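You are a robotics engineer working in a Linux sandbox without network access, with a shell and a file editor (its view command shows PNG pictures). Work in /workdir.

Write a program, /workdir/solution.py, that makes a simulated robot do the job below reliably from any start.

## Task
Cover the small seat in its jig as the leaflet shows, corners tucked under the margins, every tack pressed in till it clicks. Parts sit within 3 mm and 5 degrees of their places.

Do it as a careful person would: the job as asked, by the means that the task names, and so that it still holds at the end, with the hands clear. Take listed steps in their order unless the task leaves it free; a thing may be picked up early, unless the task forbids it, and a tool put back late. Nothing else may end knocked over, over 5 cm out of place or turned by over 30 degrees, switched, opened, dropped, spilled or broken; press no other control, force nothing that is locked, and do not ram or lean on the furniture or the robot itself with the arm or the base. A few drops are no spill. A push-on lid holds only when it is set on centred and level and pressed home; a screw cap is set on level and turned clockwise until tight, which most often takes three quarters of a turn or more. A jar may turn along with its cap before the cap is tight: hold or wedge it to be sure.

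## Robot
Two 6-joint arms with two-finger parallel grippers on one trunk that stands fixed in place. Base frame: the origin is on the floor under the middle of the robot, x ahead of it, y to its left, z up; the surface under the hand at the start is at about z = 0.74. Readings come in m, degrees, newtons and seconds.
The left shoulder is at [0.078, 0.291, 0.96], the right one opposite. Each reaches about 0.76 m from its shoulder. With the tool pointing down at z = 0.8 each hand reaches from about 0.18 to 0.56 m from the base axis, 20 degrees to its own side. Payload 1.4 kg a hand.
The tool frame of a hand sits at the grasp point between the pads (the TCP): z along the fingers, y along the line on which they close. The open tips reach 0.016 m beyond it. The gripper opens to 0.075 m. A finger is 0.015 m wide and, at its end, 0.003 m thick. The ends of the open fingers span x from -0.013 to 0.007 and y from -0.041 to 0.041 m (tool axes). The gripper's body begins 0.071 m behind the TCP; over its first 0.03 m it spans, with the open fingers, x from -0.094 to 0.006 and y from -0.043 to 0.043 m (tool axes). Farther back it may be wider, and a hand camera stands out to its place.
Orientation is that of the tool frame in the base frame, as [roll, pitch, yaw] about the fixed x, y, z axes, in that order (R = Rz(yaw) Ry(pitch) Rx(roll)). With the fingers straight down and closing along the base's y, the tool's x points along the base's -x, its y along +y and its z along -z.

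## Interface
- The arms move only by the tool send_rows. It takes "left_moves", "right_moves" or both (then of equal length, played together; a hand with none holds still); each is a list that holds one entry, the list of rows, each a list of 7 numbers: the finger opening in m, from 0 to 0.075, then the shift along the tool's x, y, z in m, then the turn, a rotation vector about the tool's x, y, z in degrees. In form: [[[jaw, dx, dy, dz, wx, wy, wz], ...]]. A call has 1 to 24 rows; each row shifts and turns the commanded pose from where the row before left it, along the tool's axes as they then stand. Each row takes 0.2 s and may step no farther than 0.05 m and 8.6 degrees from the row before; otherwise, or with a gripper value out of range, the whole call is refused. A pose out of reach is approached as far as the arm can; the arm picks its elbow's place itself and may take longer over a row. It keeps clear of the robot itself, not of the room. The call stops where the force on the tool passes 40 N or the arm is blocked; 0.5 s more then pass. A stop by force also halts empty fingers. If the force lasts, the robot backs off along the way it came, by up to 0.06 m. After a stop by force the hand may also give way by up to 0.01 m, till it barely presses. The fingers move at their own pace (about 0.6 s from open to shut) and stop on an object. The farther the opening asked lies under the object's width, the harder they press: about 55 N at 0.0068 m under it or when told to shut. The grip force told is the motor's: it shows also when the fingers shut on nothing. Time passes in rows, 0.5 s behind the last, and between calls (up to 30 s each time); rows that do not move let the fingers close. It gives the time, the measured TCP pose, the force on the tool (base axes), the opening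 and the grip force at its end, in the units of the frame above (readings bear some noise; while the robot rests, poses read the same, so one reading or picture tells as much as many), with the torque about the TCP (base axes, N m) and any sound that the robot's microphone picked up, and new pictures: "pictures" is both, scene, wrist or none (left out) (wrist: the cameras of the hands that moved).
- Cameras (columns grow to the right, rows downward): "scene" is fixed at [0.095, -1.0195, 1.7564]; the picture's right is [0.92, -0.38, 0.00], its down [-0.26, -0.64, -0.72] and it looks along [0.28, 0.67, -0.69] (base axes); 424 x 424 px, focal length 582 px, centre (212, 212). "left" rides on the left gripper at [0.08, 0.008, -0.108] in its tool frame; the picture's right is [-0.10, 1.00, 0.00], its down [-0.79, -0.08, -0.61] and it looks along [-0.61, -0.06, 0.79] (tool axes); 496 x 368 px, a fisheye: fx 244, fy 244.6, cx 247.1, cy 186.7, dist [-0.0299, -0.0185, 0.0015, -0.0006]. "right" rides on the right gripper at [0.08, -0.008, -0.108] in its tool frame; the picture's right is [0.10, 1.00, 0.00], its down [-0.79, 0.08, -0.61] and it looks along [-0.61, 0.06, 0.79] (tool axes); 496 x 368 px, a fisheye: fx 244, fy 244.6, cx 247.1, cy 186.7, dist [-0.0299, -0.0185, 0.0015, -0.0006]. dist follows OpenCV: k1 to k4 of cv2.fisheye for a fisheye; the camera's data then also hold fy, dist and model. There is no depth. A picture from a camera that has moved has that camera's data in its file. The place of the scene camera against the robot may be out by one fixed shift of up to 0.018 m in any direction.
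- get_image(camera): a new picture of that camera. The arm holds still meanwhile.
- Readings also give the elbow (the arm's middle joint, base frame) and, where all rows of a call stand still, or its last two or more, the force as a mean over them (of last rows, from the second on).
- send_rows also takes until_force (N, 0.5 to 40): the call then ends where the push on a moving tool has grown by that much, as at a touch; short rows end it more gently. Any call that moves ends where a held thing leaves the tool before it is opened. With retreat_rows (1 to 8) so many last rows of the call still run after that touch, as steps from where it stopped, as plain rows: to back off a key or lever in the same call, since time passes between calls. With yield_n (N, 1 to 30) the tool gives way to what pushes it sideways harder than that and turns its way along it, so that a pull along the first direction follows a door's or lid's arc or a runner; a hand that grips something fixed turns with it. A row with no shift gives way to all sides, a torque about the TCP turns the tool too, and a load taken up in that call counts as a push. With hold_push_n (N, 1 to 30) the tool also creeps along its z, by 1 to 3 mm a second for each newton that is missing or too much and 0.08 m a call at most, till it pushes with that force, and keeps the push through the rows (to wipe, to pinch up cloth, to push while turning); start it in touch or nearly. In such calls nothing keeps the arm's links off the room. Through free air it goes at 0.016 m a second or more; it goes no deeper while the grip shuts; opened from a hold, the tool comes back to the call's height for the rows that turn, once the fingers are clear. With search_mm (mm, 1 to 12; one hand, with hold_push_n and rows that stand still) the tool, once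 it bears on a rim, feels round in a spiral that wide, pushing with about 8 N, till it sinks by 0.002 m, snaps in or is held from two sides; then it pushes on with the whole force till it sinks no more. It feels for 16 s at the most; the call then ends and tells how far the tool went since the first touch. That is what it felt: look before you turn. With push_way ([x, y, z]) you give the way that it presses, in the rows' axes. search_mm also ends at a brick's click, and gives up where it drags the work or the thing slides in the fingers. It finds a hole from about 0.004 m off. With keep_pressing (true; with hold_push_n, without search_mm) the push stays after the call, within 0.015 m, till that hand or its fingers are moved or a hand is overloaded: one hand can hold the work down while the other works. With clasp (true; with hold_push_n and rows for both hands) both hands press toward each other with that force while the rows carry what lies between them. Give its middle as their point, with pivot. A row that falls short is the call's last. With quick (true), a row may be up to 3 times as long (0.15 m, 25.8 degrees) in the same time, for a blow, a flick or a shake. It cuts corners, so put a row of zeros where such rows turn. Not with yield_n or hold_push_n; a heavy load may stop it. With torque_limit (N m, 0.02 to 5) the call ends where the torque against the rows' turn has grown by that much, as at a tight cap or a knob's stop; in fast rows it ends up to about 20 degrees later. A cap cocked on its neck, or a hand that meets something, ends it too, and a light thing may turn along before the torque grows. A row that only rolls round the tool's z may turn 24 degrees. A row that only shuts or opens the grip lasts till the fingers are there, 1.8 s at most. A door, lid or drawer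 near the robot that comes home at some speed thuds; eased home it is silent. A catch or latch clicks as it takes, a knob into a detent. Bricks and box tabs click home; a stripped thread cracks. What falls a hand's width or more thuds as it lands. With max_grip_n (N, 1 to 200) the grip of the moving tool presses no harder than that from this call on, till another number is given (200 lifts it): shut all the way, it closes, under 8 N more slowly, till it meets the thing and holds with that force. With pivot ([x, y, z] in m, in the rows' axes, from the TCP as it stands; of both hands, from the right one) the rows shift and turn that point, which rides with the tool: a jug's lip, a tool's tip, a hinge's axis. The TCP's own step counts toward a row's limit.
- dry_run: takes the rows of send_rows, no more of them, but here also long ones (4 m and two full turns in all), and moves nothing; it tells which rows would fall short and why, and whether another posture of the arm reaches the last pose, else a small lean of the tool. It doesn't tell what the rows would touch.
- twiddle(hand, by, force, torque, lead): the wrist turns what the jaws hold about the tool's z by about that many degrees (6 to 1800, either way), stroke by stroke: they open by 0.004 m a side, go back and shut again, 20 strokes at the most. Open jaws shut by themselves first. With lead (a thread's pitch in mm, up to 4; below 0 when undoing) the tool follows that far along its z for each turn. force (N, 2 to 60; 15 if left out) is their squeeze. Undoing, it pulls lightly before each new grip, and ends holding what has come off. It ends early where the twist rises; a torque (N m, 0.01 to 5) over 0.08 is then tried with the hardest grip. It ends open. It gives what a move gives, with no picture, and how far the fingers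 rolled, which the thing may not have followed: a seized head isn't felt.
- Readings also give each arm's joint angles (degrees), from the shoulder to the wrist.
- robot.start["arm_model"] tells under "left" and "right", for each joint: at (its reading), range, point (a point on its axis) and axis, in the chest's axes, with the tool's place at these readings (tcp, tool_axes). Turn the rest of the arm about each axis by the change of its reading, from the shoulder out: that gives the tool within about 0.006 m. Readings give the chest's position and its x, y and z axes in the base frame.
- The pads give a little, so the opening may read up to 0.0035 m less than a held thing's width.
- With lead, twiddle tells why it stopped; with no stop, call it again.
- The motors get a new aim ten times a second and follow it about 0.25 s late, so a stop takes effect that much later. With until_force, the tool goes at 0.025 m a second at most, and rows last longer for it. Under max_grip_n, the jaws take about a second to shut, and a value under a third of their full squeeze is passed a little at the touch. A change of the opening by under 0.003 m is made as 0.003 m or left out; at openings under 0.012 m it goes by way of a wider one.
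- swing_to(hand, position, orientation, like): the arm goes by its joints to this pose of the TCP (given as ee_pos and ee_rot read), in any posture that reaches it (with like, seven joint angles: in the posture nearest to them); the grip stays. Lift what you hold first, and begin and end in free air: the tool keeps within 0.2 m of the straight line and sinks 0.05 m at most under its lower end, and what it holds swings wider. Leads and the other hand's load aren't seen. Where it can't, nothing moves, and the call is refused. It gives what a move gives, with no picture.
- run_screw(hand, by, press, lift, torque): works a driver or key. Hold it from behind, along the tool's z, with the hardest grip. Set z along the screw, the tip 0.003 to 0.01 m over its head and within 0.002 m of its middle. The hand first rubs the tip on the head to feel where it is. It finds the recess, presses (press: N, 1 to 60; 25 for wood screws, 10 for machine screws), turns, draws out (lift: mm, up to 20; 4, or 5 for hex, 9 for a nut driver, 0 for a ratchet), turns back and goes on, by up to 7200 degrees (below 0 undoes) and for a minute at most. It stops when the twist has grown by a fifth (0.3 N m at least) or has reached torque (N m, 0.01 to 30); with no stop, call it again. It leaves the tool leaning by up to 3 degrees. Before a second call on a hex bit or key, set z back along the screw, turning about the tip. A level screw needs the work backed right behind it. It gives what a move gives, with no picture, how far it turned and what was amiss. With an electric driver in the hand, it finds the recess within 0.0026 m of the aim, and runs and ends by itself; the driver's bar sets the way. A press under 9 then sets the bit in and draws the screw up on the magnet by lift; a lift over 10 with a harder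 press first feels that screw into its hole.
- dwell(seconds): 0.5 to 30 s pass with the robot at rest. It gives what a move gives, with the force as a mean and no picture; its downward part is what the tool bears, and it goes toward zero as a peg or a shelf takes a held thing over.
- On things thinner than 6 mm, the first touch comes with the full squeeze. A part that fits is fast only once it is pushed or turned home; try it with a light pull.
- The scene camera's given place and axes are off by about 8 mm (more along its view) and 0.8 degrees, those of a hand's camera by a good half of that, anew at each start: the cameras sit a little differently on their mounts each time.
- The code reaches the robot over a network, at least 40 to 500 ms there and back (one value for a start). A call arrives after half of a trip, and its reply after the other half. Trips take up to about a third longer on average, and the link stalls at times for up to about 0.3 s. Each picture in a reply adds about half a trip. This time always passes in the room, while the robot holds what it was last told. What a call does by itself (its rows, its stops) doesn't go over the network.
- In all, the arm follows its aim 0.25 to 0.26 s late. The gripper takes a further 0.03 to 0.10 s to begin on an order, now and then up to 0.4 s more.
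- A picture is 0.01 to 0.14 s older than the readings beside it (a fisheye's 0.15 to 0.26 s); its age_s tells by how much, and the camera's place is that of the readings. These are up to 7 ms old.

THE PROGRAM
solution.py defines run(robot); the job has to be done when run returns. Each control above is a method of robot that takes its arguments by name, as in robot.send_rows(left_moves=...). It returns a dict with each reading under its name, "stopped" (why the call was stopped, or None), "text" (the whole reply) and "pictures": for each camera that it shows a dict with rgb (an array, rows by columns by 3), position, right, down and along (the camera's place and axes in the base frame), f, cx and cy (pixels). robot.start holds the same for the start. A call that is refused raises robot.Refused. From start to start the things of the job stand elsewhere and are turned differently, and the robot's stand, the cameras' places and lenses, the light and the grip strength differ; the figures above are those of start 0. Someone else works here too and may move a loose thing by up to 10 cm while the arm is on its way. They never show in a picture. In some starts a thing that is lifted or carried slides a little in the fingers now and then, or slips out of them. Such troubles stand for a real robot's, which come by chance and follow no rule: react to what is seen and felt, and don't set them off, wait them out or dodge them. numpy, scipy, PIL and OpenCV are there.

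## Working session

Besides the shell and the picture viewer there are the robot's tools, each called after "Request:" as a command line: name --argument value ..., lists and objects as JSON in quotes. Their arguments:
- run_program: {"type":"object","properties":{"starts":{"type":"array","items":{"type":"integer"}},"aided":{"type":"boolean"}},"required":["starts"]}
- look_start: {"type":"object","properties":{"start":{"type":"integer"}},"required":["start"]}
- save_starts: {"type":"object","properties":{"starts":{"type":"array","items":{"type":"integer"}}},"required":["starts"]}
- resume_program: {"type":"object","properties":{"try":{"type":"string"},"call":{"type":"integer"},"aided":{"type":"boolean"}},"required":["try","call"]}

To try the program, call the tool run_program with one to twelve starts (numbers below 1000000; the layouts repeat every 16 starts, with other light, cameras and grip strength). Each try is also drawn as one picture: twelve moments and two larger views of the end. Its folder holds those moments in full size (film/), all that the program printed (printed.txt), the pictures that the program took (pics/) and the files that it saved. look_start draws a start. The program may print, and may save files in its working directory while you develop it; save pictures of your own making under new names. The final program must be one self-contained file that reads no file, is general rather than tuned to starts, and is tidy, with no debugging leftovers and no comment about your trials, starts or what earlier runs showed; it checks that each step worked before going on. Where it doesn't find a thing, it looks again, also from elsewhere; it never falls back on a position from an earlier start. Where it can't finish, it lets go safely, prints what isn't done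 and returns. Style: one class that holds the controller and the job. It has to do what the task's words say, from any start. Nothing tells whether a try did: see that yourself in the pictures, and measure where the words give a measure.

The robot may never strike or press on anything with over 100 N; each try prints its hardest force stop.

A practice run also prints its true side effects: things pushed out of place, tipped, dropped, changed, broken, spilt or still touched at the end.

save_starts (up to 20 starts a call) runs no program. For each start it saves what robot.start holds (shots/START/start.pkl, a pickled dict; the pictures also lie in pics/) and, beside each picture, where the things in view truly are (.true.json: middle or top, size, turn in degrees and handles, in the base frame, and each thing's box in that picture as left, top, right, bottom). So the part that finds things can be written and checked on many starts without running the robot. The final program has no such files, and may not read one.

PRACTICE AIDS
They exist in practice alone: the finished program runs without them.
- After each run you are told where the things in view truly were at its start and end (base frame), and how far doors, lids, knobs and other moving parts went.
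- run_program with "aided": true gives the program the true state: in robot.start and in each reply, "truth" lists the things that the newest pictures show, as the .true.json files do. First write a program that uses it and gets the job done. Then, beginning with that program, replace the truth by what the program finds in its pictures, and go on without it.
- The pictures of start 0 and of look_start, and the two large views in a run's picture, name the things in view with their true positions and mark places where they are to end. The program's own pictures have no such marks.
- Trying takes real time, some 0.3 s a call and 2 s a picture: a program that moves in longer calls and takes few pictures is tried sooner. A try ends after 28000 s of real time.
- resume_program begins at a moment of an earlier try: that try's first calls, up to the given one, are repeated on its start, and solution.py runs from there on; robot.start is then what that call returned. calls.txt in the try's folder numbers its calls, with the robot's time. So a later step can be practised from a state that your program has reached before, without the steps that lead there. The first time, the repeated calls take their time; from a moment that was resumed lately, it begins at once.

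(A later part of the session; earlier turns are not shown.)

```bash
cd /workdir && wc -l core.py solution.py && python build.py && cmp solution.py final_v4.py; python endtile.py 062; sed -n 1,420p core.py
```

```text
  2007 core.py
  1993 solution.py
  4000 total
1993 lines
from itertools import chain, islice, product, tee
from types import SimpleNamespace as Bag

import cv2
import numpy as np
from scipy.linalg import block_diag, solve_triangular
from scipy.ndimage import distance_transform_cdt
from scipy.spatial.transform import Rotation

SIDES = ('left', 'right')
JOINTS = [0, 1, 3, 4, 5, 6]
UP = np.array([0., 0., 1.])
SHELF = np.array([0.175, 0., 0.852])

# The jig's frame: origin on the mat under the middle of the seat, x away from the robot, z up.
RACK_HOLES = np.array([(-0.145, s * 0.305 + k * 0.045, 0.015) for s in (1, -1) for k in range(-2, 3)])
PLY_HOLES = np.array([(s * 0.076, k * 0.06, 0.) for s in (1, -1) for k in (-1, 0, 1)]
                     + [(s * 0.03, k * 0.101, 0.) for s in (1, -1) for k in (1, -1)])

FINGER_HOLES = np.array([(0., 0.029, 0.), (0., -0.029, 0.)])
FINGER_HOLE_RADIUS, EYELET_OUT, FLAP_LENGTH = 0.016, 0.0205, 0.035
# An eyelet's brass rim and its bore; where the brass glints as white as the linen, only the bore shows.
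EYELET_RADII = (0.0057, 0.0035)
LEANS = np.array(list(product((-16, -8, 0, 8, 16), (-21, -14, -7, 0, 7, 14, 21))))
SLAB_CORNERS = np.array([(i * 0.094, k * 0.119, 0.) for i in (1, -1) for k in (1, -1)])
CIRCLE = np.array([(np.cos(a), np.sin(a)) for a in np.arange(32) * np.pi / 16])
TABLE, TABLE_EDGE, TABLE_END, MAT_FRONT, MAT_BACK, MAT_SIDE = -0.012, -0.236, -0.495, -0.21, 0.15, 0.44
FIXTURES = [(TABLE_EDGE, 1, TABLE_END, 1, -1, TABLE), (MAT_FRONT, MAT_BACK, -MAT_SIDE, MAT_SIDE, -1, 0),
            (-0.157, -0.133, 0.1925, 0.4175, -1, 0.015), (-0.157, -0.133, -0.4175, -0.1925, -1, 0.015),
            (0.16, 1, -0.22, 0.22, -1, 0.06), (0.185, 1, -0.22, 0.22, -1, 0.14), (0.22, 1, -0.22, 0.22, -1, 0.32),
            *((-x, x, -y, y, -1, 0.046) for x, y in ((0.1, 0.1), (0.092, 0.108), (0.084, 0.116), (0.076, 0.125))),
            *((-0.112, 0.112, y - 0.019, y + 0.019, -1, 0.018) for y in (0.077, -0.077)),
            *((x - 0.018, x + 0.018, -0.137, 0.137, -1, 0.018) for x in (0.052, -0.052)),
            *((x - 0.008, x + 0.008, y - 0.11, y + 0.11, -1, 0.008) for x in (-0.035, 0.085) for y in (0.305, -0.305))]
MAT_COLOUR = np.array([74., 90., 78.], np.float32)
HEAD_RADIUS, HEAD_HALF, PIN_RADIUS, PIN_END = 0.008, 0.004, 0.0018, 0.018
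GRIP_WIDTHS = {'head': 0.015, 'pin': 0.0028, 'ends': 0.021}
STEEP, CARRY, RIM, TACK_TOP = 33, 0.098, 0.046, 0.058
TACK_GROUNDS = [(-0.14, 0.09), (-0.14, 0.27), (-0.14, 0.44), (0.02, 0.42), (0.02, 0.22), (0., 0.04), (-0.1, 0.57)]
SURVEY = [(-0.05, 0.3, 0.13, 0, 5), (-0.12, 0.3, 0.09, 0, 0), (-0.11, 0.28, 0.1, 60, 10), (-0.11, 0.3, 0.1, -70, 5),
          (-0.03, 0.305, 0.1, 0, 25), (-0.13, 0.22, 0.09, -20, -15), (-0.1, 0.16, 0.14, -50, 10),
          (-0.08, 0.08, 0.16, -35, 25), (-0.03, 0.04, 0.14, -25, 38)]
PITCHES = (0, 15, -15, 30, -30, 40, 47)
SWEEP_PITCHES = (-25, -12, 0, 12, 24, 34, 42, 48, 53)
FEELERS = 0.001 * np.array([(0, 0), (2.5, 0), (-2.5, 0), (0, 2.5), (0, -2.5), (5, 0), (-5, 0)])
RUN_UPS = 0.001 * np.array([(9, 0), (12, -2), (15, 2), (19, -3), (24, 0)])
FINGERTIP = np.array([0.005, 0., 0.0165])
# The ply's circling descent drags the foam back and to the left, so the middle of the two is this far from the ply's.
DRAG = np.array([0.0006, 0.0005, 0.])

# A finger's outline in the tool's axes: x, z and its thickness there.
FINGER = np.array([(0.006, -0.051, 0.023), (0.006, -0.03, 0.014), (0.006, -0.015, 0.008), (0.006, -0.006, 0.006),
                   (0.006, 0., 0.0045), (0.006, 0.005, 0.0037), (0.006, 0.01, 0.003), (0.006, 0.0145, 0.0025),
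                   (0.002, 0.0165, 0.0025), (-0.004, 0.0165, 0.0025), (-0.009, 0.014, 0.0025), (-0.013, 0.011, 0.003),
                   (-0.018, 0.007, 0.0035), (-0.024, 0.002, 0.0045), (-0.033, -0.005, 0.006), (-0.048, -0.017, 0.009),
                   (-0.07, -0.034, 0.016), (-0.092, -0.051, 0.023)])
SHUT_FINGERS = np.vstack([np.linspace(a, b, 6)[:, [0, 2, 1]] * [1, side, 1] for a, b in zip(FINGER, FINGER[1:])
                          for side in (1, -1)])
# Balls (x, y, z, radius) that cover the rest of the hand: the rail, the motor, the wrist and the camera.
HAND = np.array([(x, y, -0.08, 0.02) for x in (-0.012, -0.044, -0.078) for y in (-0.032, 0, 0.032)]
                + [(-0.044, 0, -0.125, 0.036), (-0.044, 0, -0.19, 0.055), (0.086, 0, -0.117, 0.012)]
                + [(x, 0, -0.12, 0.008) for x in (0.01, 0.035, 0.06)])

# An arm's errors: joint zeros, camera shift and turn, base shift and tilt, sag, link lengths, play, lens.
ZERO, SHIFT, TURN, BASE, TILT, SAG, LINK, PLAY, LENS = (
    slice(a, b) for a, b in zip((0, 6, 9, 12, 15, 17, 21, 23, 26), (6, 9, 12, 15, 17, 21, 23, 26, 29)))
ARM_PRIOR = np.r_[np.zeros(17), np.radians([0.03, 0.1, 0.8, 0.8]), 0, 0, np.radians([0.11, 0.04, 0.04]), 0, 0.5, 0.5]
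ARM_SPREAD = np.r_[np.radians([2, 1, 1, 1.5, 1.5, 4]), 0.005, 0.003, 0.006, np.radians([0.4] * 3), [0.015] * 3,
                   np.radians([1, 1]), np.radians([0.08, 0.12, 0.4, 1]), 0.001, 0.001, np.radians([0.05] * 3),
                   0.002, 0.4, 0.4]
QUIVER = np.radians([1.8, 2.4, 1.2])
SLACK = np.radians([0.06, 0.04, 0.05, 0.1, 0.08, 0.08])


def unit(v):
    v = np.asarray(v, float)
    return v / np.linalg.norm(v, axis=-1, keepdims=True)


def skew(v):
    return np.array([[0, -v[2], v[1]], [v[2], 0, -v[0]], [-v[1], v[0], 0]])


def turn(v):
    """The rotation matrix of a rotation vector."""
    return cv2.Rodrigues(np.asarray(v, float))[0]


def rotvec(rot):
    return Rotation.from_matrix(rot).as_rotvec()


def squared(rot):
    u, _, v = np.linalg.svd(rot)
    return u @ v


def about_z(degrees):
    return turn(UP * np.radians(degrees))


def wrap(degrees):
    return (degrees + 180) % 360 - 180


def bearing(v):
    return np.degrees(np.arctan2(v[1], v[0]))


def attitude(yaw=0., pitch=0., roll=0.):
    """A tool that faces along yaw, its fingers swung forward by pitch and to the right by roll."""
    return (about_z(yaw) @ turn([-np.radians(roll), 0, 0]) @ turn([0, -np.radians(pitch), 0])
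            @ np.diag([-1., 1., -1.]))


def forward(arm, q):
    """Tool place and axes, joint points and joint axes at the joint angles q (radians)."""
    rot, shift, points, axes = np.eye(3), np.zeros(3), [], []
    for point, axis, angle in zip(arm.points, arm.axes, q - arm.q0):
        points.append(rot @ point + shift)
        axes.append(rot @ axis)
        rot = rot @ turn(axis * angle)
        shift = points[-1] - rot @ point
    return rot @ arm.tcp + shift, rot @ arm.tool, np.array(points), np.array(axes)


def inverse(arm, pos, rot, q):
    """Joint angles near q for a tool pose, or None."""
    last = np.inf
    for _ in range(40):
        p, r, points, axes = forward(arm, q)
        miss = np.r_[pos - p, 0.2 * rotvec(rot @ r.T)]
        size = np.linalg.norm(miss)
        if size < 2e-5:
            return q
        if abs(last - size) < 1e-5:
            break
        last = size
        jac = np.vstack([np.cross(axes, p - points).T, 0.2 * axes.T])
        step = np.linalg.solve(jac.T @ jac + 1e-6 * np.eye(6), jac.T @ miss)
        q = np.clip(q + step * min(1, 0.5 / np.abs(step).max()), arm.low, arm.high)
    return None


def weight_torques(rot, points, axes):
    """About what the arm's own weight puts on joints two to five."""
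    masses = [((points[1] + points[2]) / 2, 1.3), ((points[2] + points[3]) / 2, 1.0), (points[3], 0.4),
              (points[4], 0.4), (points[5] + 0.03 * rot[:, 2], 0.7)]
    torques = []
    for j in range(1, 5):
        lever = sum(mass * (place - points[j]) for place, mass in masses[j - 1:])
        torques.append(9.81 * (axes[j, 1] * lever[0] - axes[j, 0] * lever[1]))
    return np.array(torques)


def to_pixels(lens, points):
    """Pixels of points that are given in the camera's axes."""
    r = np.hypot(points[..., 0], points[..., 1]) + 1e-12
    angle = np.arctan2(r, points[..., 2])
    if lens.dist is None:
        bent = np.tan(np.minimum(angle, 1.5))
    else:
        bent = angle * np.polyval(np.r_[lens.dist[::-1], 1], np.minimum(angle, 1.6) ** 2)
    return points[..., :2] * (bent / r)[..., None] * lens.focal + lens.centre


def to_rays(lens, pixels):
    m = (np.asarray(pixels, float) - lens.centre) / lens.focal
    bent = np.linalg.norm(m, axis=-1) + 1e-12
    angle = np.arctan(bent)
    if lens.dist is not None:
        for _ in range(8):
            angle = bent / np.polyval(np.r_[lens.dist[::-1], 1], angle ** 2)
    return np.concatenate([m * (np.sin(angle) / bent)[..., None], np.cos(angle)[..., None]], -1)


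def project(view, points):
    return to_pixels(view.lens, (np.asarray(points, float) - view.pos) @ view.rot)


def on_level(view, pixels, z):
    rays = to_rays(view.lens, pixels) @ view.rot.T
    return view.pos + rays * ((z - view.pos[2]) / np.minimum(rays[..., 2], -1e-6))[..., None]


def sample(image, pixels):
    flat = np.asarray(pixels, np.float32).reshape(-1, 2)
    grid = np.resize(flat, (-(-len(flat) // 1024), 1024, 2))
    values = cv2.remap(image, grid, None, cv2.INTER_LINEAR)
    return values.reshape(-1, *image.shape[2:])[:len(flat)].reshape(*np.shape(pixels)[:-1], *image.shape[2:])


def mat_colour(rgb, last):
    """The mat's colour in a picture: at first the greenest common dark colour, later what is near the last one."""
    colours = cv2.GaussianBlur(rgb, (0, 0), 1)[::3, ::3].reshape(-1, 3) + 0.1
    colours = colours[(colours[:, 1] > 35) & (colours[:, 1] < 165)]
    hues, hue = np.log(colours[:, ::2] / colours[:, 1:2]), np.log(last[::2] / last[1])
    if last is MAT_COLOUR:
        greenness = np.exp(-np.maximum(hues.sum(1), -0.33) / 0.06)
        counts = np.histogram2d(*hues.T, bins=38, range=[(-0.4, -0.02)] * 2, weights=greenness)[0]
        hue = 0.01 * np.array(np.unravel_index(cv2.GaussianBlur(counts, (0, 0), 2).argmax(), counts.shape)) - 0.395
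    near = np.linalg.norm(hues - hue, axis=1) < 0.06
    return np.median(colours[near], 0) if near.sum() > 600 else last


def balanced(rgb, mat):
    """A picture with the camera's cast and brightness taken out, and the red of what is overexposed made up."""
    blown = ramp(rgb[..., 0] / np.percentile(rgb[..., 0], 99.5), 0.9, 0.95)
    red, green, blue = np.moveaxis(rgb * MAT_COLOUR / mat, -1, 0)
    red = red + blown * np.maximum((1.02 + 0.18 * ramp(green / (blue + 1), 1.37, 1.43)) * green - red, 0)
    return np.dstack([red, green, blue]).astype(np.float32)


def wood_holes(rgb):
    """Middles of the small dark spots that have wood all round."""
    red = rgb[..., 0]
    ground = cv2.blur(cv2.morphologyEx(rgb, cv2.MORPH_CLOSE, cv2.getStructuringElement(cv2.MORPH_ELLIPSE, (17, 17))),
                      (5, 5))
    woody = (ground[..., 0] > 1.1 * ground[..., 1]) & (ground[..., 1] > 1.15 * ground[..., 2]) & (ground[..., 0] > 40)
    count, labels, boxes, _ = cv2.connectedComponentsWithStats(((red < 0.7 * ground[..., 0]) & woody).astype(np.uint8))
    found = []
    for i in range(1, count):
        x, y, w, h, area = boxes[i]
        if area < 3 or max(w, h) > 18 or min(x, y, red.shape[1] - x - w, red.shape[0] - y - h) < 4:
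            continue
        window = np.s_[y - 3:y + h + 3, x - 3:x + w + 3]
        spot = (labels[window] == i).astype(np.uint8)
        inner = cv2.dilate(spot, np.ones((3, 3)))
        ring = rgb[window][cv2.dilate(spot, np.ones((5, 5))) > inner]
        level = np.median(ring[:, 0]) + 1e-6
        wood = (ring[:, 0] > 1.08 * ring[:, 1]) & (ring[:, 1] > 1.12 * ring[:, 2])
        weight = np.clip(0.92 - red[window] / level, 0, 0.45) * inner
        if wood.mean() > 0.95 and ring[:, 0].min() > 0.7 * level and weight.sum() > 1:
            rows, columns = np.mgrid[window]
            found.append([(weight * columns).sum() / weight.sum(), (weight * rows).sum() / weight.sum()])
    return np.array(found).reshape(-1, 2)


def match_pattern(pattern, seen, turns, reach, tolerance):
    """Lay a flat pattern on seen points: (score, pairs, turn, shift) of the best fit."""
    best = (0, [], 0, np.zeros(2))
    middle = pattern.mean(0)
    for angle in turns if len(seen) else ():
        turned = (pattern - middle) @ about_z(angle)[:2, :2].T + middle
        offsets = seen[None] - turned[:, None]
        shifts = offsets.reshape(-1, 2)
        shifts = shifts[np.linalg.norm(shifts, axis=1) < reach]
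        if not len(shifts):
            continue
        gaps = np.linalg.norm(offsets[None] - shifts[:, None, None], axis=-1)
        scores = np.clip(1 - (gaps.min(2) / tolerance) ** 2, 0, 1).sum(1) - 0.3 * np.linalg.norm(shifts, axis=1) / reach
        k = scores.argmax()
        if scores[k] > best[0]:
            pairs = [(i, row.argmin()) for i, row in enumerate(gaps[k]) if row.min() < tolerance]
            best = (scores[k], pairs, angle, shifts[k])
    return best


def ramp(values, low, high):
    return np.clip((values - low) / (high - low), 0, 1)


def looks_like(stuff, view, rgb):
    """From 0 to 1, how well colours of a picture fit foam, ply or linen. Overexposed foam loses its yellow."""
    red, green, blue = np.moveaxis(np.log(rgb + 4), -1, 0)
    if stuff == 'foam':
        yellow = np.maximum(ramp(green - blue, 0.11, 0.19), ramp(rgb[..., 1] / view.brightest, 0.92, 0.96))
        return yellow * ramp(np.abs(red - green), 0.17, 0.12) * ramp(green, 3.9, 4.3)
    if stuff == 'ply':
        return ramp(red - blue, 0.36, 0.5) * ramp(red - green, 0.08, 0.14) * ramp(red, 3.7, 4.1)
    return ramp(np.abs(red - blue), 0.42, 0.3) * ramp(red - green, -0.15, -0.1) * ramp(green, 3.7, 4.1)


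def ring_map(view, centre, axes, radius, reach, stuff):
    """Places in a plane round a centre, and how much each looks like the middle of a round opening in some stuff."""
    size = int(8 * reach / radius) + 1
    places = centre + np.mgrid[-size - 10:size + 11, -size - 10:size + 11].transpose(1, 2, 0) @ axes * radius / 8
    pixels = project(view, places)
    rgb, free = sample(view.rgb, pixels), sample(view.free, pixels)
    colour, weight = np.log(rgb + 10), looks_like(stuff, view, rgb) * free
    total = 0
    for way in CIRCLE:
        inner, outer = (np.s_[i:i + 2 * size + 1, k:k + 2 * size + 1]
                        for i, k in (10 + np.round(r * way).astype(int) for r in (6.3, 9.9)))
        total += weight[outer] * free[inner] * np.tanh(np.linalg.norm(colour[outer] - colour[inner], axis=-1) / 0.35)
    return places[10:-10, 10:-10].reshape(-1, 3), cv2.blur(total / len(CIRCLE), (2, 2)).ravel()


def ring_middle(view, centre, axes, radius):
    """The exact middle of a round edge and the share of it that shows."""
    radii = radius * np.linspace(0.6, 1.4, 33)
    middles = (radii[1:] + radii[:-1]) / 2
    for width in (0.3, 0.2, 0.2):
        pixels = project(view, centre + radii[:, None, None] * (CIRCLE @ axes))
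        rgb = sample(view.rgb, pixels)
        likely = np.exp(-((middles / radius - 1) / width) ** 2 / 2)
        slopes = np.linalg.norm(np.diff(rgb, axis=0), axis=-1) * likely[:, None]
        edges = middles @ slopes ** 4 / ((slopes ** 4).sum(0) + 1e-9) - radius
        shows = sample(view.free, pixels[8:-8]).all(0) & (slopes.sum(0) > 0.1 * np.linalg.norm(rgb[-1], axis=-1))
        weights, design = 1. * shows, np.c_[CIRCLE, np.ones(len(CIRCLE))]
        for _ in range(4):
            weighted = design.T * weights
            fit = np.linalg.solve(weighted @ design + np.diag([0.01, 0.01, 3]), weighted @ edges)
            weights = shows / (1 + ((edges - design @ fit) / 0.0005) ** 2)
        centre = centre + fit[:2] @ axes
    return centre, weights.mean()


def hole_pair(view, rough, lean):
    """The middles of a slab's finger holes if it leans by so many degrees about x and y, and how well that fits."""
    tilt = turn(np.radians([*lean, 0]))
    rays, middle = rough - view.pos, rough.mean(0) - view.pos
    ends, shares = zip(*(ring_middle(view, view.pos + ray * (middle @ tilt[:, 2]) / (ray @ tilt[:, 2]), tilt.T[:2],
                                     FINGER_HOLE_RADIUS) for ray in rays))
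    scale = 0.058 / (np.linalg.norm(ends[0] - ends[1]) + 1e-6)
    return Bag(ends=view.pos + scale * (ends - view.pos), lean=lean, tilt=tilt,
               score=np.mean(shares) - abs(scale - 1) - 0.003 * np.linalg.norm(lean) - 0.04 * lean.any())


def outline_fit(view, slab, pos, rot):
    """Correct a slab's pose by its outline in a picture; None if too little of the outline fits."""
    stuff = looks_like(slab.name, view, cv2.GaussianBlur(view.rgb, (0, 0), 0.7)).astype(np.float32)
    sides = [(way, half, length) for way, half, length in zip(np.eye(3)[:2], slab.half, slab.half[::-1] - 0.03)]
    outward = np.array([sign * way for way, _, _ in sides for sign in (1, -1) for _ in range(15)])
    edges = np.array([sign * half * way + along * np.cross(UP, way) for way, half, length in sides for sign in (1, -1)
                      for along in np.linspace(-length, length, 15)])
    fit = np.zeros(6)
    for reach in (40, 30, 18, 10, 6, 6):
        spread = 0.001 * np.array([4, 0.01, 1, 0.1, 100, 0.1] if reach > 10 else [4, 1, 2, 5, 100, 10])
        middle, axes = pos + fit[:3], turn(fit[3:]) @ rot
        faced = ((axes.T @ (view.pos - middle) - edges) * outward).sum(1) > 0
        points = middle + (edges - np.outer(faced, slab.thickness * UP)) @ axes.T
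        pixels = project(view, points)
        slopes = np.stack([project(view, points + step) - pixels for step in 1e-6 * np.eye(3)], -1) / 1e-6
        normals = unit(np.einsum('nij,nj->ni', slopes, np.cross(UP, outward) @ axes.T))[:, ::-1] * [1, -1]
        normals *= np.sign(((pixels - project(view, middle)) * normals).sum(1))[:, None]
        steps = np.arange(-reach - 3, reach + 3.1, 0.5)
        lines = pixels[:, None] + steps[:, None] * normals[:, None]
        values, free = sample(stuff, lines), sample(view.free, lines)
        falls = (values[:, :-8] - values[:, 8:]) * free[:, :-8] * free[:, 8:]
        falls = cv2.blur(falls, (7, 1)) * (1 - 0.3 * np.abs(steps[4:-4]) / reach)
        pulls = np.einsum('ni,nij->nj', normals, slopes)
        jac = np.c_[pulls, np.cross(points - middle, pulls)]
        miss, step = steps[4:-4][falls.argmax(1)], np.zeros(6)
        for blur in (reach, reach / 3, reach / 6):
            weights = (falls.max(1) > 0.4) / (1 + ((miss - jac @ step) / blur) ** 2) ** 2
            normal = (jac.T * weights) @ jac + np.diag(spread ** -2.)
            step = np.linalg.solve(normal, (jac.T * weights) @ miss - fit / spread ** 2)
        fit += step
    return (pos + fit[:3], turn(fit[3:]) @ rot) if weights.sum() > 15 else None


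def hand_balls(jaw):
    """The hand as balls (x, y, z, radius) in the tool's axes."""
    x, z, thickness = FINGER.T
    return np.vstack([np.c_[x, side * (jaw / 2 + part * thickness), z, 0 * z] for side in (1, -1) for part in (0, 1)]
                     + [HAND])


def slab_hold(pitch, roll, depth):
    """The tool's pose over the middle of a slab's top that has the fingertips in the middle of its holes."""
    rot = attitude(0, pitch, roll)
    outline = FINGER[:, :2] @ rot[:, ::2].T
    rim = outline[:, 2].min() + depth
    lowest = outline[:, 2].argmin()
    ends = [[np.interp(rim, half[:, 2], half[:, k]) for k in range(3)]
            for half in (outline[lowest:], outline[lowest::-1])]
    return -np.mean(ends, 0), rot


def bounds(points, margin):
    """The box under and round some points."""
    low, high = np.min(points, 0) - margin, np.max(points, 0) + margin
    return low[0], high[0], low[1], high[1], -1, high[2]


def box_gaps(points, boxes):
    """Distances from points to boxes (x, x, y, y, z, z); below zero inside."""
    outside = np.maximum(boxes[:, 0::2] - points[:, None], points[:, None] - boxes[:, 1::2])
    return np.linalg.norm(np.maximum(outside, 0), axis=-1) + np.minimum(outside.max(-1), 0)


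def tack_gaps(points, tack):
    along = (points - tack.head) @ tack.axis
    across = np.linalg.norm(points - tack.head - along[:, None] * tack.axis, axis=1)
    outside = np.c_[np.abs(along) - HEAD_HALF, across - HEAD_RADIUS]
    head = np.linalg.norm(np.maximum(outside, 0), axis=1) + np.minimum(outside.max(1), 0)
    return np.minimum(head, np.hypot(along - np.clip(along, 0, PIN_END - PIN_RADIUS), across) - PIN_RADIUS)


def tack_extent(axis, way):
    """How far a tack reaches from the middle of its head along a direction."""
    share = axis @ way
    return max(HEAD_HALF * abs(share) + HEAD_RADIUS * np.sqrt(max(1 - share ** 2, 0)), PIN_END * share)


def finger_extent(rot, way):
    """How far the fingers reach from the tool's point along a direction."""
    return (FINGER[:, :2] @ (way @ rot)[::2]).max()


def tack_axis(yaw, rise):
    yaw, rise = np.radians(yaw), np.radians(rise)
    return np.stack([np.cos(yaw) * np.cos(rise), np.sin(yaw) * np.cos(rise), np.sin(rise) + 0 * yaw], -1)


def lay_pitches(held):
    """The pitches of the hand at which a held tack lies about level, the best first."""
    rises = {pitch: np.degrees(np.arcsin((attitude(0, pitch) @ held.axis)[2])) for pitch in PITCHES}
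    return sorted((pitch for pitch in PITCHES if -15 < rises[pitch] < 22), key=lambda pitch: abs(rises[pitch]) // 5)


def tack_match(patch, heads, axes):
    """How much of a patch each tack pose (the head's middle, the way of the pin) explains; about 1 at best."""
    offsets = heads - patch.eye
    scale = (patch.distance / (offsets @ patch.ray))[:, None]
    spots = (patch.grid[None] - (offsets @ patch.plane.T * scale)[:, None]) / scale[..., None]
    flat = axes @ patch.plane.T + 1e-9
    side_on, facing = np.linalg.norm(flat, axis=1)[:, None], -(axes @ patch.ray)[:, None]
    flat = flat / side_on
```

```bash
cd /workdir && sed -n 420,850p core.py
```

```text
    flat = flat / side_on
    along = spots[..., 0] * flat[:, :1] + spots[..., 1] * flat[:, 1:]
    across = np.abs(spots[..., 1] * flat[:, :1] - spots[..., 0] * flat[:, 1:])
    bulge = np.abs(facing) * np.sqrt(np.maximum(HEAD_RADIUS ** 2 - across ** 2, 0))
    head = ramp(np.maximum(across - HEAD_RADIUS, np.abs(along) - HEAD_HALF * side_on - bulge), 0.0007, -0.0007)
    nearest = np.clip(along, HEAD_HALF * side_on, (PIN_END - PIN_RADIUS) * side_on)
    pin = ramp(np.hypot(along - nearest, across) - PIN_RADIUS, 0.0007, -0.0007)
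    pin = pin * (1 - head * (facing < 0))
    return (head * (1 - pin)) @ patch.head + pin @ patch.pin


def make_flap(name, pivot, inward, half):
    """A piece of linen that turns about a level line: upright at 0 degrees, folded in at 90."""
    pivot, inward = np.array(pivot, float), unit(inward)
    axis = np.cross(UP, inward)
    holes = np.flatnonzero((PLY_HOLES - pivot) @ inward < 0.021)
    eyelets = np.outer(PLY_HOLES[holes] @ axis, axis) + EYELET_OUT * UP
    return Bag(name=name, pivot=pivot, inward=inward, axis=axis, half=half, holes=holes, eyelets=eyelets, part=None,
               tries=0)


class Trouble(Exception):
    """A step that didn't work."""


class SeatCoverer:
    def __init__(self, robot):
        self.robot = robot
        self.reply = robot.start
        self.arms = {side: self.make_arm(side, k) for k, side in enumerate(SIDES)}
        self.origin, self.heading = np.array([0.5, 0., 0.752]), np.eye(3)
        self.prior, spread = np.tile(ARM_PRIOR, 2), np.tile(ARM_SPREAD, 2)
        self.fit = self.prior.copy()
        self.covariance, self.sureness = np.diag(spread ** 2), np.diag(spread ** -2.)
        self.sightings, self.tacks, self.phantoms, self.active = [], [], [], None
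        self.holes, self.misses = ['empty'] * len(PLY_HOLES), np.zeros(len(PLY_HOLES))
        self.floor = 0.004
        self.boxes = {'anything': [(-0.25, 1, -1, 1, -1, 0.12)]}
        self.foam = Bag(name='foam', part=None, home=np.array([0.025, 0.305, 0.038]), seated=0.034, thickness=0.03,
                        half=np.array([0.091, 0.1175]), depth=0.014, squeeze=12, drop=0.016,
                        halfway=np.array([0.007, 0.272, 0.008]))
        self.ply = Bag(name='ply', part=None, home=np.array([0.025, -0.305, 0.017]), seated=0.043, thickness=0.009,
                       half=np.array([0.0935, 0.119]), depth=0.012, squeeze=35, drop=0.,
                       halfway=np.array([0.007, -0.272, 0.008]), covered=False)
        self.corners = [make_flap(f'{x} {y} corner', (i * 0.085, k * 0.11, 0.044), (-i, -k, 0), 0.01)
                        for x, i in (('back', 1), ('front', -1)) for y, k in (('left', 1), ('right', -1))]
        self.margins = [make_flap('back margin', (0.0965, 0, 0.046), (-1, 0, 0), 0.095),
                        make_flap('left margin', (0, 0.1215, 0.046), (0, -1, 0), 0.07),
                        make_flap('right margin', (0, -0.1215, 0.046), (0, 1, 0), 0.07),
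                        make_flap('front margin', (-0.0965, 0, 0.046), (1, 0, 0), 0.095)]
        self.take(robot.start)
        for arm in self.arms.values():
            arm.aim = arm.now.pos, arm.now.rot

    # ---------------------------------------------------------------- the arms and their errors

    def make_arm(self, side, index):
        start = self.robot.start
        model, picture = start['arm_model'][side], start['pictures'][side]
        chest, axes = np.array(start['chest position']), np.array(start['chest axes']).T
        limits = np.radians(model['range'])[JOINTS]
        arm = Bag(side=side, params=slice(index * len(ARM_PRIOR), (index + 1) * len(ARM_PRIOR)),
                  q0=np.radians(model['at'])[JOINTS], low=limits[:, 0] + 0.03, high=limits[:, 1] - 0.03,
                  points=np.array(model['point'])[JOINTS] @ axes.T + chest,
                  axes=unit(np.array(model['axis'])[JOINTS] @ axes.T), tcp=axes @ model['tcp'] + chest,
                  tool=squared(axes @ np.array(model['tool_axes']).T), now=None, slack=np.zeros(6), slack_at=None,
                  jaw=min(0.075, start[side + '_width']), held=None,
                  mat=mat_colour(picture['rgb'].astype(np.float32), MAT_COLOUR))
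        arm.low[2] = np.radians(21)
        rot = Rotation.from_euler('xyz', start[side + '_ee_rot'], degrees=True).as_matrix()
        arm.camera_pos = rot.T @ (picture['position'] - np.array(start[side + '_ee_pos']))
        arm.camera_rot = rot.T @ squared(np.array([picture[k] for k in ('right', 'down', 'along')]).T)
        arm.lens = Bag(focal=np.array([picture['f'], picture['fy']]), centre=np.array([picture['cx'], picture['cy']]),
                       dist=np.array(picture['dist']))
        return arm

    def take(self, reply):
        """Keep the readings of a reply. A snap or a pop comes from the tack nearest to the working hand."""
        self.reply = reply
        for side, arm in self.arms.items():
            q = np.radians(reply[side + '_joint angles'])[JOINTS]
            lag = np.zeros(6) if arm.now is None else np.clip(arm.now.lag + (q - arm.now.q) / np.radians(0.15), -1, 1)
            arm.now = Bag(q=q, lag=lag, pos=np.array(reply[side + '_ee_pos']),
                          rot=Rotation.from_euler('xyz', reply[side + '_ee_rot'], degrees=True).as_matrix())
            arm.width = reply[side + '_width']
        heard = str(reply.get('heard'))
        if self.ply.covered and ('snap' in heard or 'pop' in heard):
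            nearest = np.linalg.norm((PLY_HOLES - self.tool(self.active)[0])[:, :2], axis=1).argmin()
            self.holes[nearest] = 'home' if heard.rfind('snap') > heard.rfind('pop') else 'standing'

    def foot(self, arm):
        """About where an arm's first joint is in the jig's frame."""
        return self.heading.T @ (arm.points[0] - self.origin)

    def true_tool(self, arm, reading, slack=0.):
        """Where the tool really is in the jig's frame at a reading, and how that depends on the arm's errors."""
        x = self.fit[arm.params]
        p0, r0, points, axes = forward(arm, reading.q)
        torques = weight_torques(r0, points, axes)
        errors = x[ZERO] + slack
        errors[1:5] += x[SAG] * torques
        errors[[0, 4, 5]] -= x[PLAY] * reading.lag[[0, 4, 5]]
        p1, r1, points, axes = forward(arm, reading.q + errors)
        links = unit(points[2:4] - points[1:3])
        frame = self.heading.T @ turn(np.r_[x[TILT], 0])
        foot = self.heading.T @ (points[0] - self.origin) + x[BASE]
        pos = foot + frame @ (p1 + reading.pos - p0 + x[LINK] @ links - points[0])
        rot = frame @ r1 @ r0.T @ reading.rot
        points, axes = foot + (points - points[0]) @ frame.T, axes @ frame.T
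        joints = np.vstack([np.cross(axes, pos - points).T, axes.T])
        jac = np.zeros((6, len(x)))
        jac[:, ZERO], jac[:, SAG] = joints, joints[:, 1:5] * torques
        jac[:, PLAY] = -joints[:, [0, 4, 5]] * reading.lag[[0, 4, 5]]
        jac[:3, BASE], jac[:3, LINK] = np.eye(3), frame @ links.T
        jac[:3, TILT], jac[3:, TILT] = np.cross(self.heading[:2], pos - foot).T, self.heading[:2].T
        return pos, rot, jac

    def slack_near(self, arm, q):
        """The joints' play as last seen; it counts only near that posture."""
        if arm.slack_at is None:
            return np.zeros(6)
        return arm.slack * np.exp(-np.sum((q - arm.slack_at) ** 2) / 0.3 ** 2)

    def tool(self, arm):
        return self.true_tool(arm, arm.now, self.slack_near(arm, arm.now.q))[:2]

    def posture(self, arm, pos, rot, near=None):
        """The reading at which the tool really has this pose, or None if it is out of reach."""
        want_pos, want_rot = self.origin + self.heading @ pos, self.heading @ rot
        if near is None:
            wrist = want_pos - 0.2 * want_rot[:, 2] - 0.044 * want_rot[:, 0] - arm.points[0]
            swing = np.radians(bearing(wrist))
            roll = np.radians(wrap(bearing([want_rot[1, 1], -want_rot[0, 1]]) - bearing(wrist)))
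            sign = np.sign(arm.axes[0, 2])
            q = np.clip([sign * swing, 0.6, 1.4, 0.9, 1.57, -sign * roll], arm.low, arm.high)
            near = Bag(q=q, lag=arm.now.lag)
            near.pos, near.rot = forward(arm, q)[:2]
        wide = Bag(**{**vars(arm), 'low': arm.low - 0.1, 'high': arm.high + 0.1})
        for _ in range(3):
            p, r, _ = self.true_tool(arm, near, self.slack_near(arm, near.q))
            goal_pos = near.pos + self.heading @ (pos - p)
            goal_rot = self.heading @ rot @ r.T @ self.heading.T @ near.rot
            q = inverse(wide, goal_pos, goal_rot, near.q)
            if q is None:
                return None
            near = Bag(q=q, lag=arm.now.lag, pos=goal_pos, rot=goal_rot)
        return near if np.all(q > arm.low) and np.all(q < arm.high) else None

    def goal(self, arm, pos, rot):
        goal = None if pos is None else self.posture(arm, pos, rot)
        if goal is None:
            raise Trouble(f'a place is out of the {arm.side} arm\'s reach')
        return goal

    def note(self, *what):
        pass

    # ---------------------------------------------------------------- seeing

    def place_view(self, view, slack=0.):
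        """Give a hand camera's picture its true place and lens; returns how the place depends on the errors."""
        arm = self.arms[view.side]
        x = self.fit[arm.params]
        view.tool_pos, view.tool_rot, jac = self.true_tool(arm, view.reading, slack)
        lever = view.tool_rot @ (arm.camera_pos + x[SHIFT])
        view.pos, view.rot = view.tool_pos + lever, view.tool_rot @ turn(x[TURN]) @ arm.camera_rot
        view.lens = Bag(focal=arm.lens.focal * (1 + x[LENS][0]), centre=arm.lens.centre + x[LENS][1:],
                        dist=arm.lens.dist)
        jac[:3] -= skew(lever) @ jac[3:]
        jac[:3, SHIFT] = jac[3:, TURN] = view.tool_rot
        return jac

    def make_view(self, arm, picture):
        axes = squared(np.array([picture[k] for k in ('right', 'down', 'along')]).T)
        reading = Bag(**{**vars(arm.now), 'rot': axes @ arm.camera_rot.T})
        rgb = picture['rgb'].astype(np.float32)
        arm.mat = mat_colour(rgb, arm.mat)
        view = Bag(side=arm.side, reading=reading, rgb=balanced(rgb, arm.mat), width=arm.width, marks=[])
        view.brightest = np.percentile(view.rgb[..., 1], 99.5)
        self.place_view(view, self.slack_near(arm, reading.q))
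        view.free = self.hand_mask(view)
        return view

    def new_part(self, pose, spread):
        """Add the unknown pose (x, y, z, turns about x, y, z) of a thing to the fit; returns where it is kept."""
        self.prior, self.fit = np.r_[self.prior, pose], np.r_[self.fit, pose]
        self.covariance = block_diag(self.covariance, np.diag(np.square(spread)))
        self.sureness = block_diag(self.sureness, np.diag(1 / np.square(spread)))
        return slice(len(self.fit) - 6, len(self.fit))

    def loosen(self):
        """Allow for the jig, the seat in it and the ply in that having been shoved a little since the last picture."""
        ways, shove = np.zeros((len(self.fit), 7)), 0.0006 if self.ply.covered else 0.0012
        for arm in self.arms.values():
            ways[arm.params][BASE, :3] = np.c_[shove * np.eye(3)[:, :2], 0.002 * np.cross(UP, self.foot(arm))]
            ways[arm.params][ZERO.start, 2] = 0.002 * arm.axes[0, 2]
        if self.ply.covered:
            ways[self.ply.part][:2, 3:5] = 0.0004 * np.eye(2)
            for part in filter(None, (thing.part for thing in [self.ply] + self.margins)):
                ways[part][:2, 5:] = 0.001 * np.eye(2)
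        self.covariance = self.covariance + ways @ ways.T
        self.prior, self.sureness, self.sightings = self.fit.copy(), np.linalg.inv(self.covariance), []

    def set_flap(self, flap, angle, doubt):
        edges = [FLAP_LENGTH * turn(np.radians(angle + k * doubt) * flap.axis) @ UP for k in (-1.4, 1.4)]
        self.boxes[flap.name] = [bounds([flap.pivot + side * flap.half * flap.axis + edge
                                         for side in (1, -1) for edge in edges + [0]], 0.001)]
        if len(flap.eyelets):
            flap.part = self.new_part(np.r_[flap.pivot, np.radians(angle) * flap.axis],
                                      np.r_[[0.0002 + 0.00006 * doubt] * 2, 0.0002,
                                            np.radians(doubt) * np.abs(flap.axis) + 1e-4])

    def set_slab(self, slab, pos, rot, spread):
        slab.part = self.new_part(np.r_[pos, rotvec(rot)], spread)
        self.boxes[slab.name] = [bounds(self.on_part(slab.part, (SLAB_CORNERS + SLAB_CORNERS[0] * [i, k, 0]) / 4), 0)
                                 for i, k in product((-3, -1, 1, 3), repeat=2)]

    def on_part(self, part, points):
        if part is None:
            return np.array(points, float)
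        return self.fit[part][:3] + np.asarray(points, float) @ turn(self.fit[part][3:]).T

    def mark_model(self, view, marks):
        """Where marks (part, point) should show, how that depends on the fit, and on the joints' play."""
        arm = self.arms[view.side]
        place = self.place_view(view)
        points = np.array([view.tool_pos + view.tool_rot @ mark[1] if mark[0] == 'hand' else self.on_part(*mark[:2])
                           for mark in marks])
        pixels = project(view, points)
        slopes = np.stack([project(view, points + step) - pixels for step in 1e-6 * np.eye(3)], -1) / 1e-6
        jac = np.zeros((len(marks), 2, len(self.fit)))
        for row, slope, point, pixel, mark in zip(jac, slopes, points, pixels, marks):
            own = np.hstack([-slope, slope @ skew(point - view.pos)]) @ place
            own[:, LENS] = np.c_[pixel - view.lens.centre, np.eye(2)]
            if mark[0] == 'hand':
                own[:, ZERO] = own[:, BASE.start:LENS.start] = 0
            row[:, arm.params] = own
            if isinstance(mark[0], slice):
                row[:, mark[0]] = np.hstack([slope, -slope @ skew(point - self.fit[mark[0]][:3])])
        jac = jac.reshape(-1, len(self.fit))
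        return pixels.ravel(), jac, jac[:, arm.params][:, ZERO] * SLACK

    def weigh(self, view):
        """Turn a picture's marks (part, point, pixel, blur) into their share of the normal equations."""
        pixels, jac, play = self.mark_model(view, view.marks)
        miss = np.concatenate([mark[2] for mark in view.marks]) - pixels
        noise = np.diag(np.repeat([mark[3] for mark in view.marks], 2) ** 2) + play @ play.T
        root = np.linalg.cholesky(noise)
        view.rows = solve_triangular(root, jac, lower=True)
        view.values = solve_triangular(root, miss + jac @ self.fit, lower=True)
        view.slack = SLACK * (play.T @ np.linalg.solve(noise, miss))

    def refit(self, views):
        for view in views:
            self.weigh(view)
        normal, right = self.sureness.copy(), np.zeros(len(self.fit))
        for view in self.sightings:
            n = view.rows.shape[1]
            normal[:n, :n] += view.rows.T @ view.rows
            right[:n] += view.rows.T @ (view.values - view.rows @ self.prior[:n])
        self.covariance = np.linalg.inv(normal)
        self.fit = self.prior + self.covariance @ right

    def learn(self, view, marks):
        """Refine the fit by the marks seen in a picture, leaving out those that don't agree with the rest."""
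        marks = list(marks)
        while marks:
            pixels, jac, play = self.mark_model(view, marks)
            miss = np.concatenate([mark[2] for mark in marks]) - pixels
            doubt = jac @ self.covariance @ jac.T
            noise = np.diag(np.repeat([mark[3] for mark in marks], 2) ** 2 + 1e-3 * np.diag(doubt)) + play @ play.T
            sureness = np.linalg.inv(doubt + 2 * noise)
            odd = np.abs(sureness @ miss / np.sqrt(np.diag(sureness))).reshape(-1, 2).max(1)
            if odd.max() < 4:
                break
            marks.pop(odd.argmax())
        arm, view.marks = self.arms[view.side], marks
        if marks:
            sighting = Bag(side=view.side, reading=view.reading, marks=marks)
            self.sightings.append(sighting)
            own = [other for other in self.sightings if other.side == view.side]
            for _ in range(3):
                self.refit(own if len(own) < 16 else [sighting])
            self.weigh(sighting)
            arm.slack, arm.slack_at = sighting.slack, view.reading.q
        self.place_view(view, self.slack_near(arm, view.reading.q))
        return len(marks)

    def doubts(self, view, part, points, normal):
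        """How far from its place in a plane each point may show; infinite where it is out of sight."""
        pixels, jac, play = self.mark_model(view, [(part, point) for point in points])
        blur = np.sqrt((((jac @ self.covariance) * jac).sum(1) + (play ** 2).sum(1)).reshape(-1, 2).max(1))
        rays = self.on_part(part, points) - view.pos
        grain = (rays ** 2).sum(1) / (np.abs(rays @ normal) + 1e-6) / view.lens.focal[0]
        shows = sample(view.free, pixels.reshape(-1, 2)) * (np.abs(unit(rays) @ normal) > 0.3)
        return np.where(shows, (3 * blur + 1) * grain, np.inf), grain

    def hole_marks(self, view, holes, part, points):
        """Pair the holes seen in a picture with the drilled holes of a part."""
        places = self.on_part(part, points)
        reach = min(self.doubts(view, part, points, UP)[0].min() + 0.002, 0.022)
        seen = on_level(view, holes, places[:, 2].mean())[:, :2]
        _, pairs, _, _ = match_pattern(places[:, :2], seen, np.arange(-8, 9, 2) if reach > 0.008 else [0], reach, 0.004)
        return [(part, points[i], holes[k], 0.15) for i, k in pairs if len(pairs) >= (1 if reach < 0.008 else 3)]

    def ring_marks(self, view, part, points, axes, radii, stuff):
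        """Find the round openings of a part in a picture by the first of their edges that shows plainly."""
        axes = axes @ turn(self.fit[part][3:]).T
        marks = []
        for point, reach, grain in zip(points, *self.doubts(view, part, points, np.cross(*axes))):
            for radius, least in zip(radii, (0.55, 0.8)) if reach < 9 * radii[0] and radii[0] > 2.5 * grain else ():
                places, scores = ring_map(view, self.on_part(part, point), axes, radius, min(reach, 0.018), stuff)
                middle, share = ring_middle(view, places[scores.argmax()], axes, radius)
                if scores.max() > least and share > 0.65:
                    marks.append((part, point, project(view, middle), 0.3 / share ** 2))
                    break
        return marks

    def find_marks(self, view):
        holes = wood_holes(view.rgb)
        marks = self.tip_marks(view)
        for rack in (RACK_HOLES[:5], RACK_HOLES[5:]):
            marks += self.hole_marks(view, holes, None, rack)
        if self.ply.part and not self.ply.covered:
            marks += self.hole_marks(view, holes, self.ply.part, PLY_HOLES)
        for slab in (self.foam, self.ply):
            if slab.part:
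                marks += self.ring_marks(view, slab.part, FINGER_HOLES, np.eye(3)[:2], [FINGER_HOLE_RADIUS], slab.name)
        for flap in self.margins:
            empty = [eyelet for eyelet, hole in zip(flap.eyelets, flap.holes) if self.holes[hole] == 'empty']
            if flap.part and empty:
                facing = np.sign((view.pos - flap.pivot) @ turn(self.fit[flap.part][3:]) @ flap.inward)
                marks += self.ring_marks(view, flap.part, empty + 0.001 * facing * flap.inward,
                                         np.array([flap.axis, UP]), EYELET_RADII, 'linen')
        return marks

    def look(self, arm):
        """Take a picture and refine the fit by all that is known in it."""
        view = self.picture(arm)
        self.learn(view, self.find_marks(view))
        return view

    def tip_marks(self, view):
        """The hand's own fingertips, where they stand against something bright."""
        marks = []
        for side in (1, -1) if view.width > 0.04 else ():
            point = FINGERTIP + [0, side * (view.width / 2 + 0.0013), 0]
            tip, base = project(view, view.tool_pos + np.array([point, point - [0.004, 0, 0.01]]) @ view.tool_rot.T)
            way = unit(base - tip)
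            along, across = np.mgrid[-26:26:0.25, -20:20:0.25]
            pixels = tip + along[..., None] * way + across[..., None] * [way[1], -way[0]]
            red = sample(view.rgb[..., 0], pixels)
            bright, dark = np.median(red[:24]), np.percentile(red[-40:], 12)
            _, labels, boxes, _ = cv2.connectedComponentsWithStats((red < (bright + dark) / 2).astype(np.uint8))
            finger = labels == np.bincount(labels[-8:].ravel(), minlength=2)[1:].argmax() + 1
            if bright < 1.9 * dark or not finger.any() or finger[:24].any():
                continue
            end = along[finger].min()
            if 15 < (finger & (along < end + 6)).sum() / 16 < 45:
                marks.append(('hand', point, pixels[finger & (along < end + 2)].mean(0) - way, 0.5))
        return marks

    def hand_mask(self, view):
        """The pixels that the arm's own hand and the robot's body leave free."""
        free = np.zeros(view.rgb.shape[:2], np.uint8)
        cv2.circle(free, tuple(int(v) for v in view.lens.centre), 255, 1, -1)
        x, z, thickness = FINGER.T
        for side in (1, -1):
            edges = [np.c_[x, side * (view.width / 2 + y), z] for y in (0 * x - 0.0005, thickness + 0.0005)]
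            for k in range(len(FINGER) // 2 - 1):
                slab = np.vstack([edge[[k, k + 1, -k - 1, -k - 2]] for edge in edges])
                pixels = project(view, view.tool_pos + slab @ view.tool_rot.T)
                cv2.fillConvexPoly(free, cv2.convexHull(pixels.round().astype(np.int32)), 0)
            root = view.tool_pos + view.tool_rot @ [0.004, side * (view.width / 2 + 0.018), -0.052]
            cv2.circle(free, tuple(int(v) for v in project(view, root)), 26, 0, -1)
        free[int(view.lens.centre[1]) + 65:, 100:395] = 0
        _, front, _, _, _, top = self.shelf()
        if view.pos[2] > top:
            rows, columns = np.mgrid[:free.shape[0]:4, :free.shape[1]:4]
            ahead = (on_level(view, np.stack([columns, rows], -1) + 1.5, top)[..., 0] - front).clip(-1, 1)
            free[cv2.resize(ahead, free.shape[::-1]) < 0] = 0
        return cv2.erode(free, np.ones((3, 3)))

    def tint(self, view):
        """Work out, pixel by pixel, what looks like a tack's head and what like its pin."""
        if hasattr(view, 'head'):
            return
        rgb = cv2.GaussianBlur(view.rgb, (0, 0), 0.7)
        red, green, blue = (rgb + 3).transpose(2, 0, 1)
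        plain = ramp(np.log(red / np.maximum(green, blue)), -0.15, -0.03)
        wood = ramp(np.log(red / blue), 0.36, 0.5) * ramp(red, 35, 55)
        ground = cv2.morphologyEx(blue, cv2.MORPH_OPEN, np.ones((9, 9)))
        pale = ramp((blue - ground) / (ground + 25), 0.1, 0.42)
        view.head = plain * (1 - wood) * ramp(green, 125, 100)
        view.pin = pale * (1 - wood)
        view.brown = np.log(red / green)
        rows, columns = np.mgrid[:rgb.shape[0]:4, :rgb.shape[1]:4]
        places = on_level(view, np.stack([columns, rows], -1) + 1.5, TABLE).clip(-2, 2)
        places = cv2.resize(places, rgb.shape[1::-1])
        view.on_table = np.minimum(places[..., 0] - TABLE_EDGE, places[..., 1] - TABLE_END) > 0.002
        distances = np.linalg.norm(places - view.pos, axis=-1) * (1 - 0.016 / (view.pos[2] - TABLE))
        view.grain = distances / view.lens.focal[0]

    def patch(self, view, point):
        """The surroundings of a point as the camera faces them, weighted for tack_match."""
        self.tint(view)
        ray = unit(point - view.pos)
        across = unit(np.cross(ray, view.rot[:, 1]))
        patch = Bag(eye=view.pos, ray=ray, distance=np.linalg.norm(point - view.pos),
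                    plane=np.array([across, np.cross(ray, across)]))
        grid = np.mgrid[-0.024:0.0241:0.001, -0.024:0.0241:0.001].reshape(2, -1).T
        patch.grid = grid[np.linalg.norm(grid, axis=1) < 0.024]
        pixels = project(view, point + patch.grid @ patch.plane)
        head, pin, free, on_table = (sample(layer.astype(np.float32), pixels)
                                     for layer in (view.head, view.pin, view.free, view.on_table))
        patch.head = free * np.minimum(2 * head - 1, on_table) / 180
        patch.pin = free * (2 * pin + 0.9 * head - 0.7) / 120
        patch.seen = free[np.linalg.norm(patch.grid, axis=1) < 0.01].mean()
        return patch

    def see_tacks(self, view):
        """The tacks in a picture. Heads may run together with other dark things, so the blobs' cores are tried too."""
        self.tint(view)
        blobs = ((view.head > 0.5) & view.on_table & (view.free > 0)).astype(np.uint8)
        blobs = cv2.morphologyEx(blobs, cv2.MORPH_OPEN, cv2.getStructuringElement(cv2.MORPH_ELLIPSE, (4, 4)))
        depth, from_pin = (cv2.distanceTransform(mask.astype(np.uint8), cv2.DIST_L2, 3) * view.grain
                           for mask in (blobs * (view.brown > 0.03), view.pin < 0.4))
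        tacks = []
        for mask, area, score in ((blobs, 3e-5, 0.6), (depth > 0.0025, 4e-6, 0.9),
                                  ((depth > 0.001) & (from_pin < 0.009), 8e-6, 0.9)):
            _, _, boxes, middles = cv2.connectedComponentsWithStats(mask.astype(np.uint8))
```

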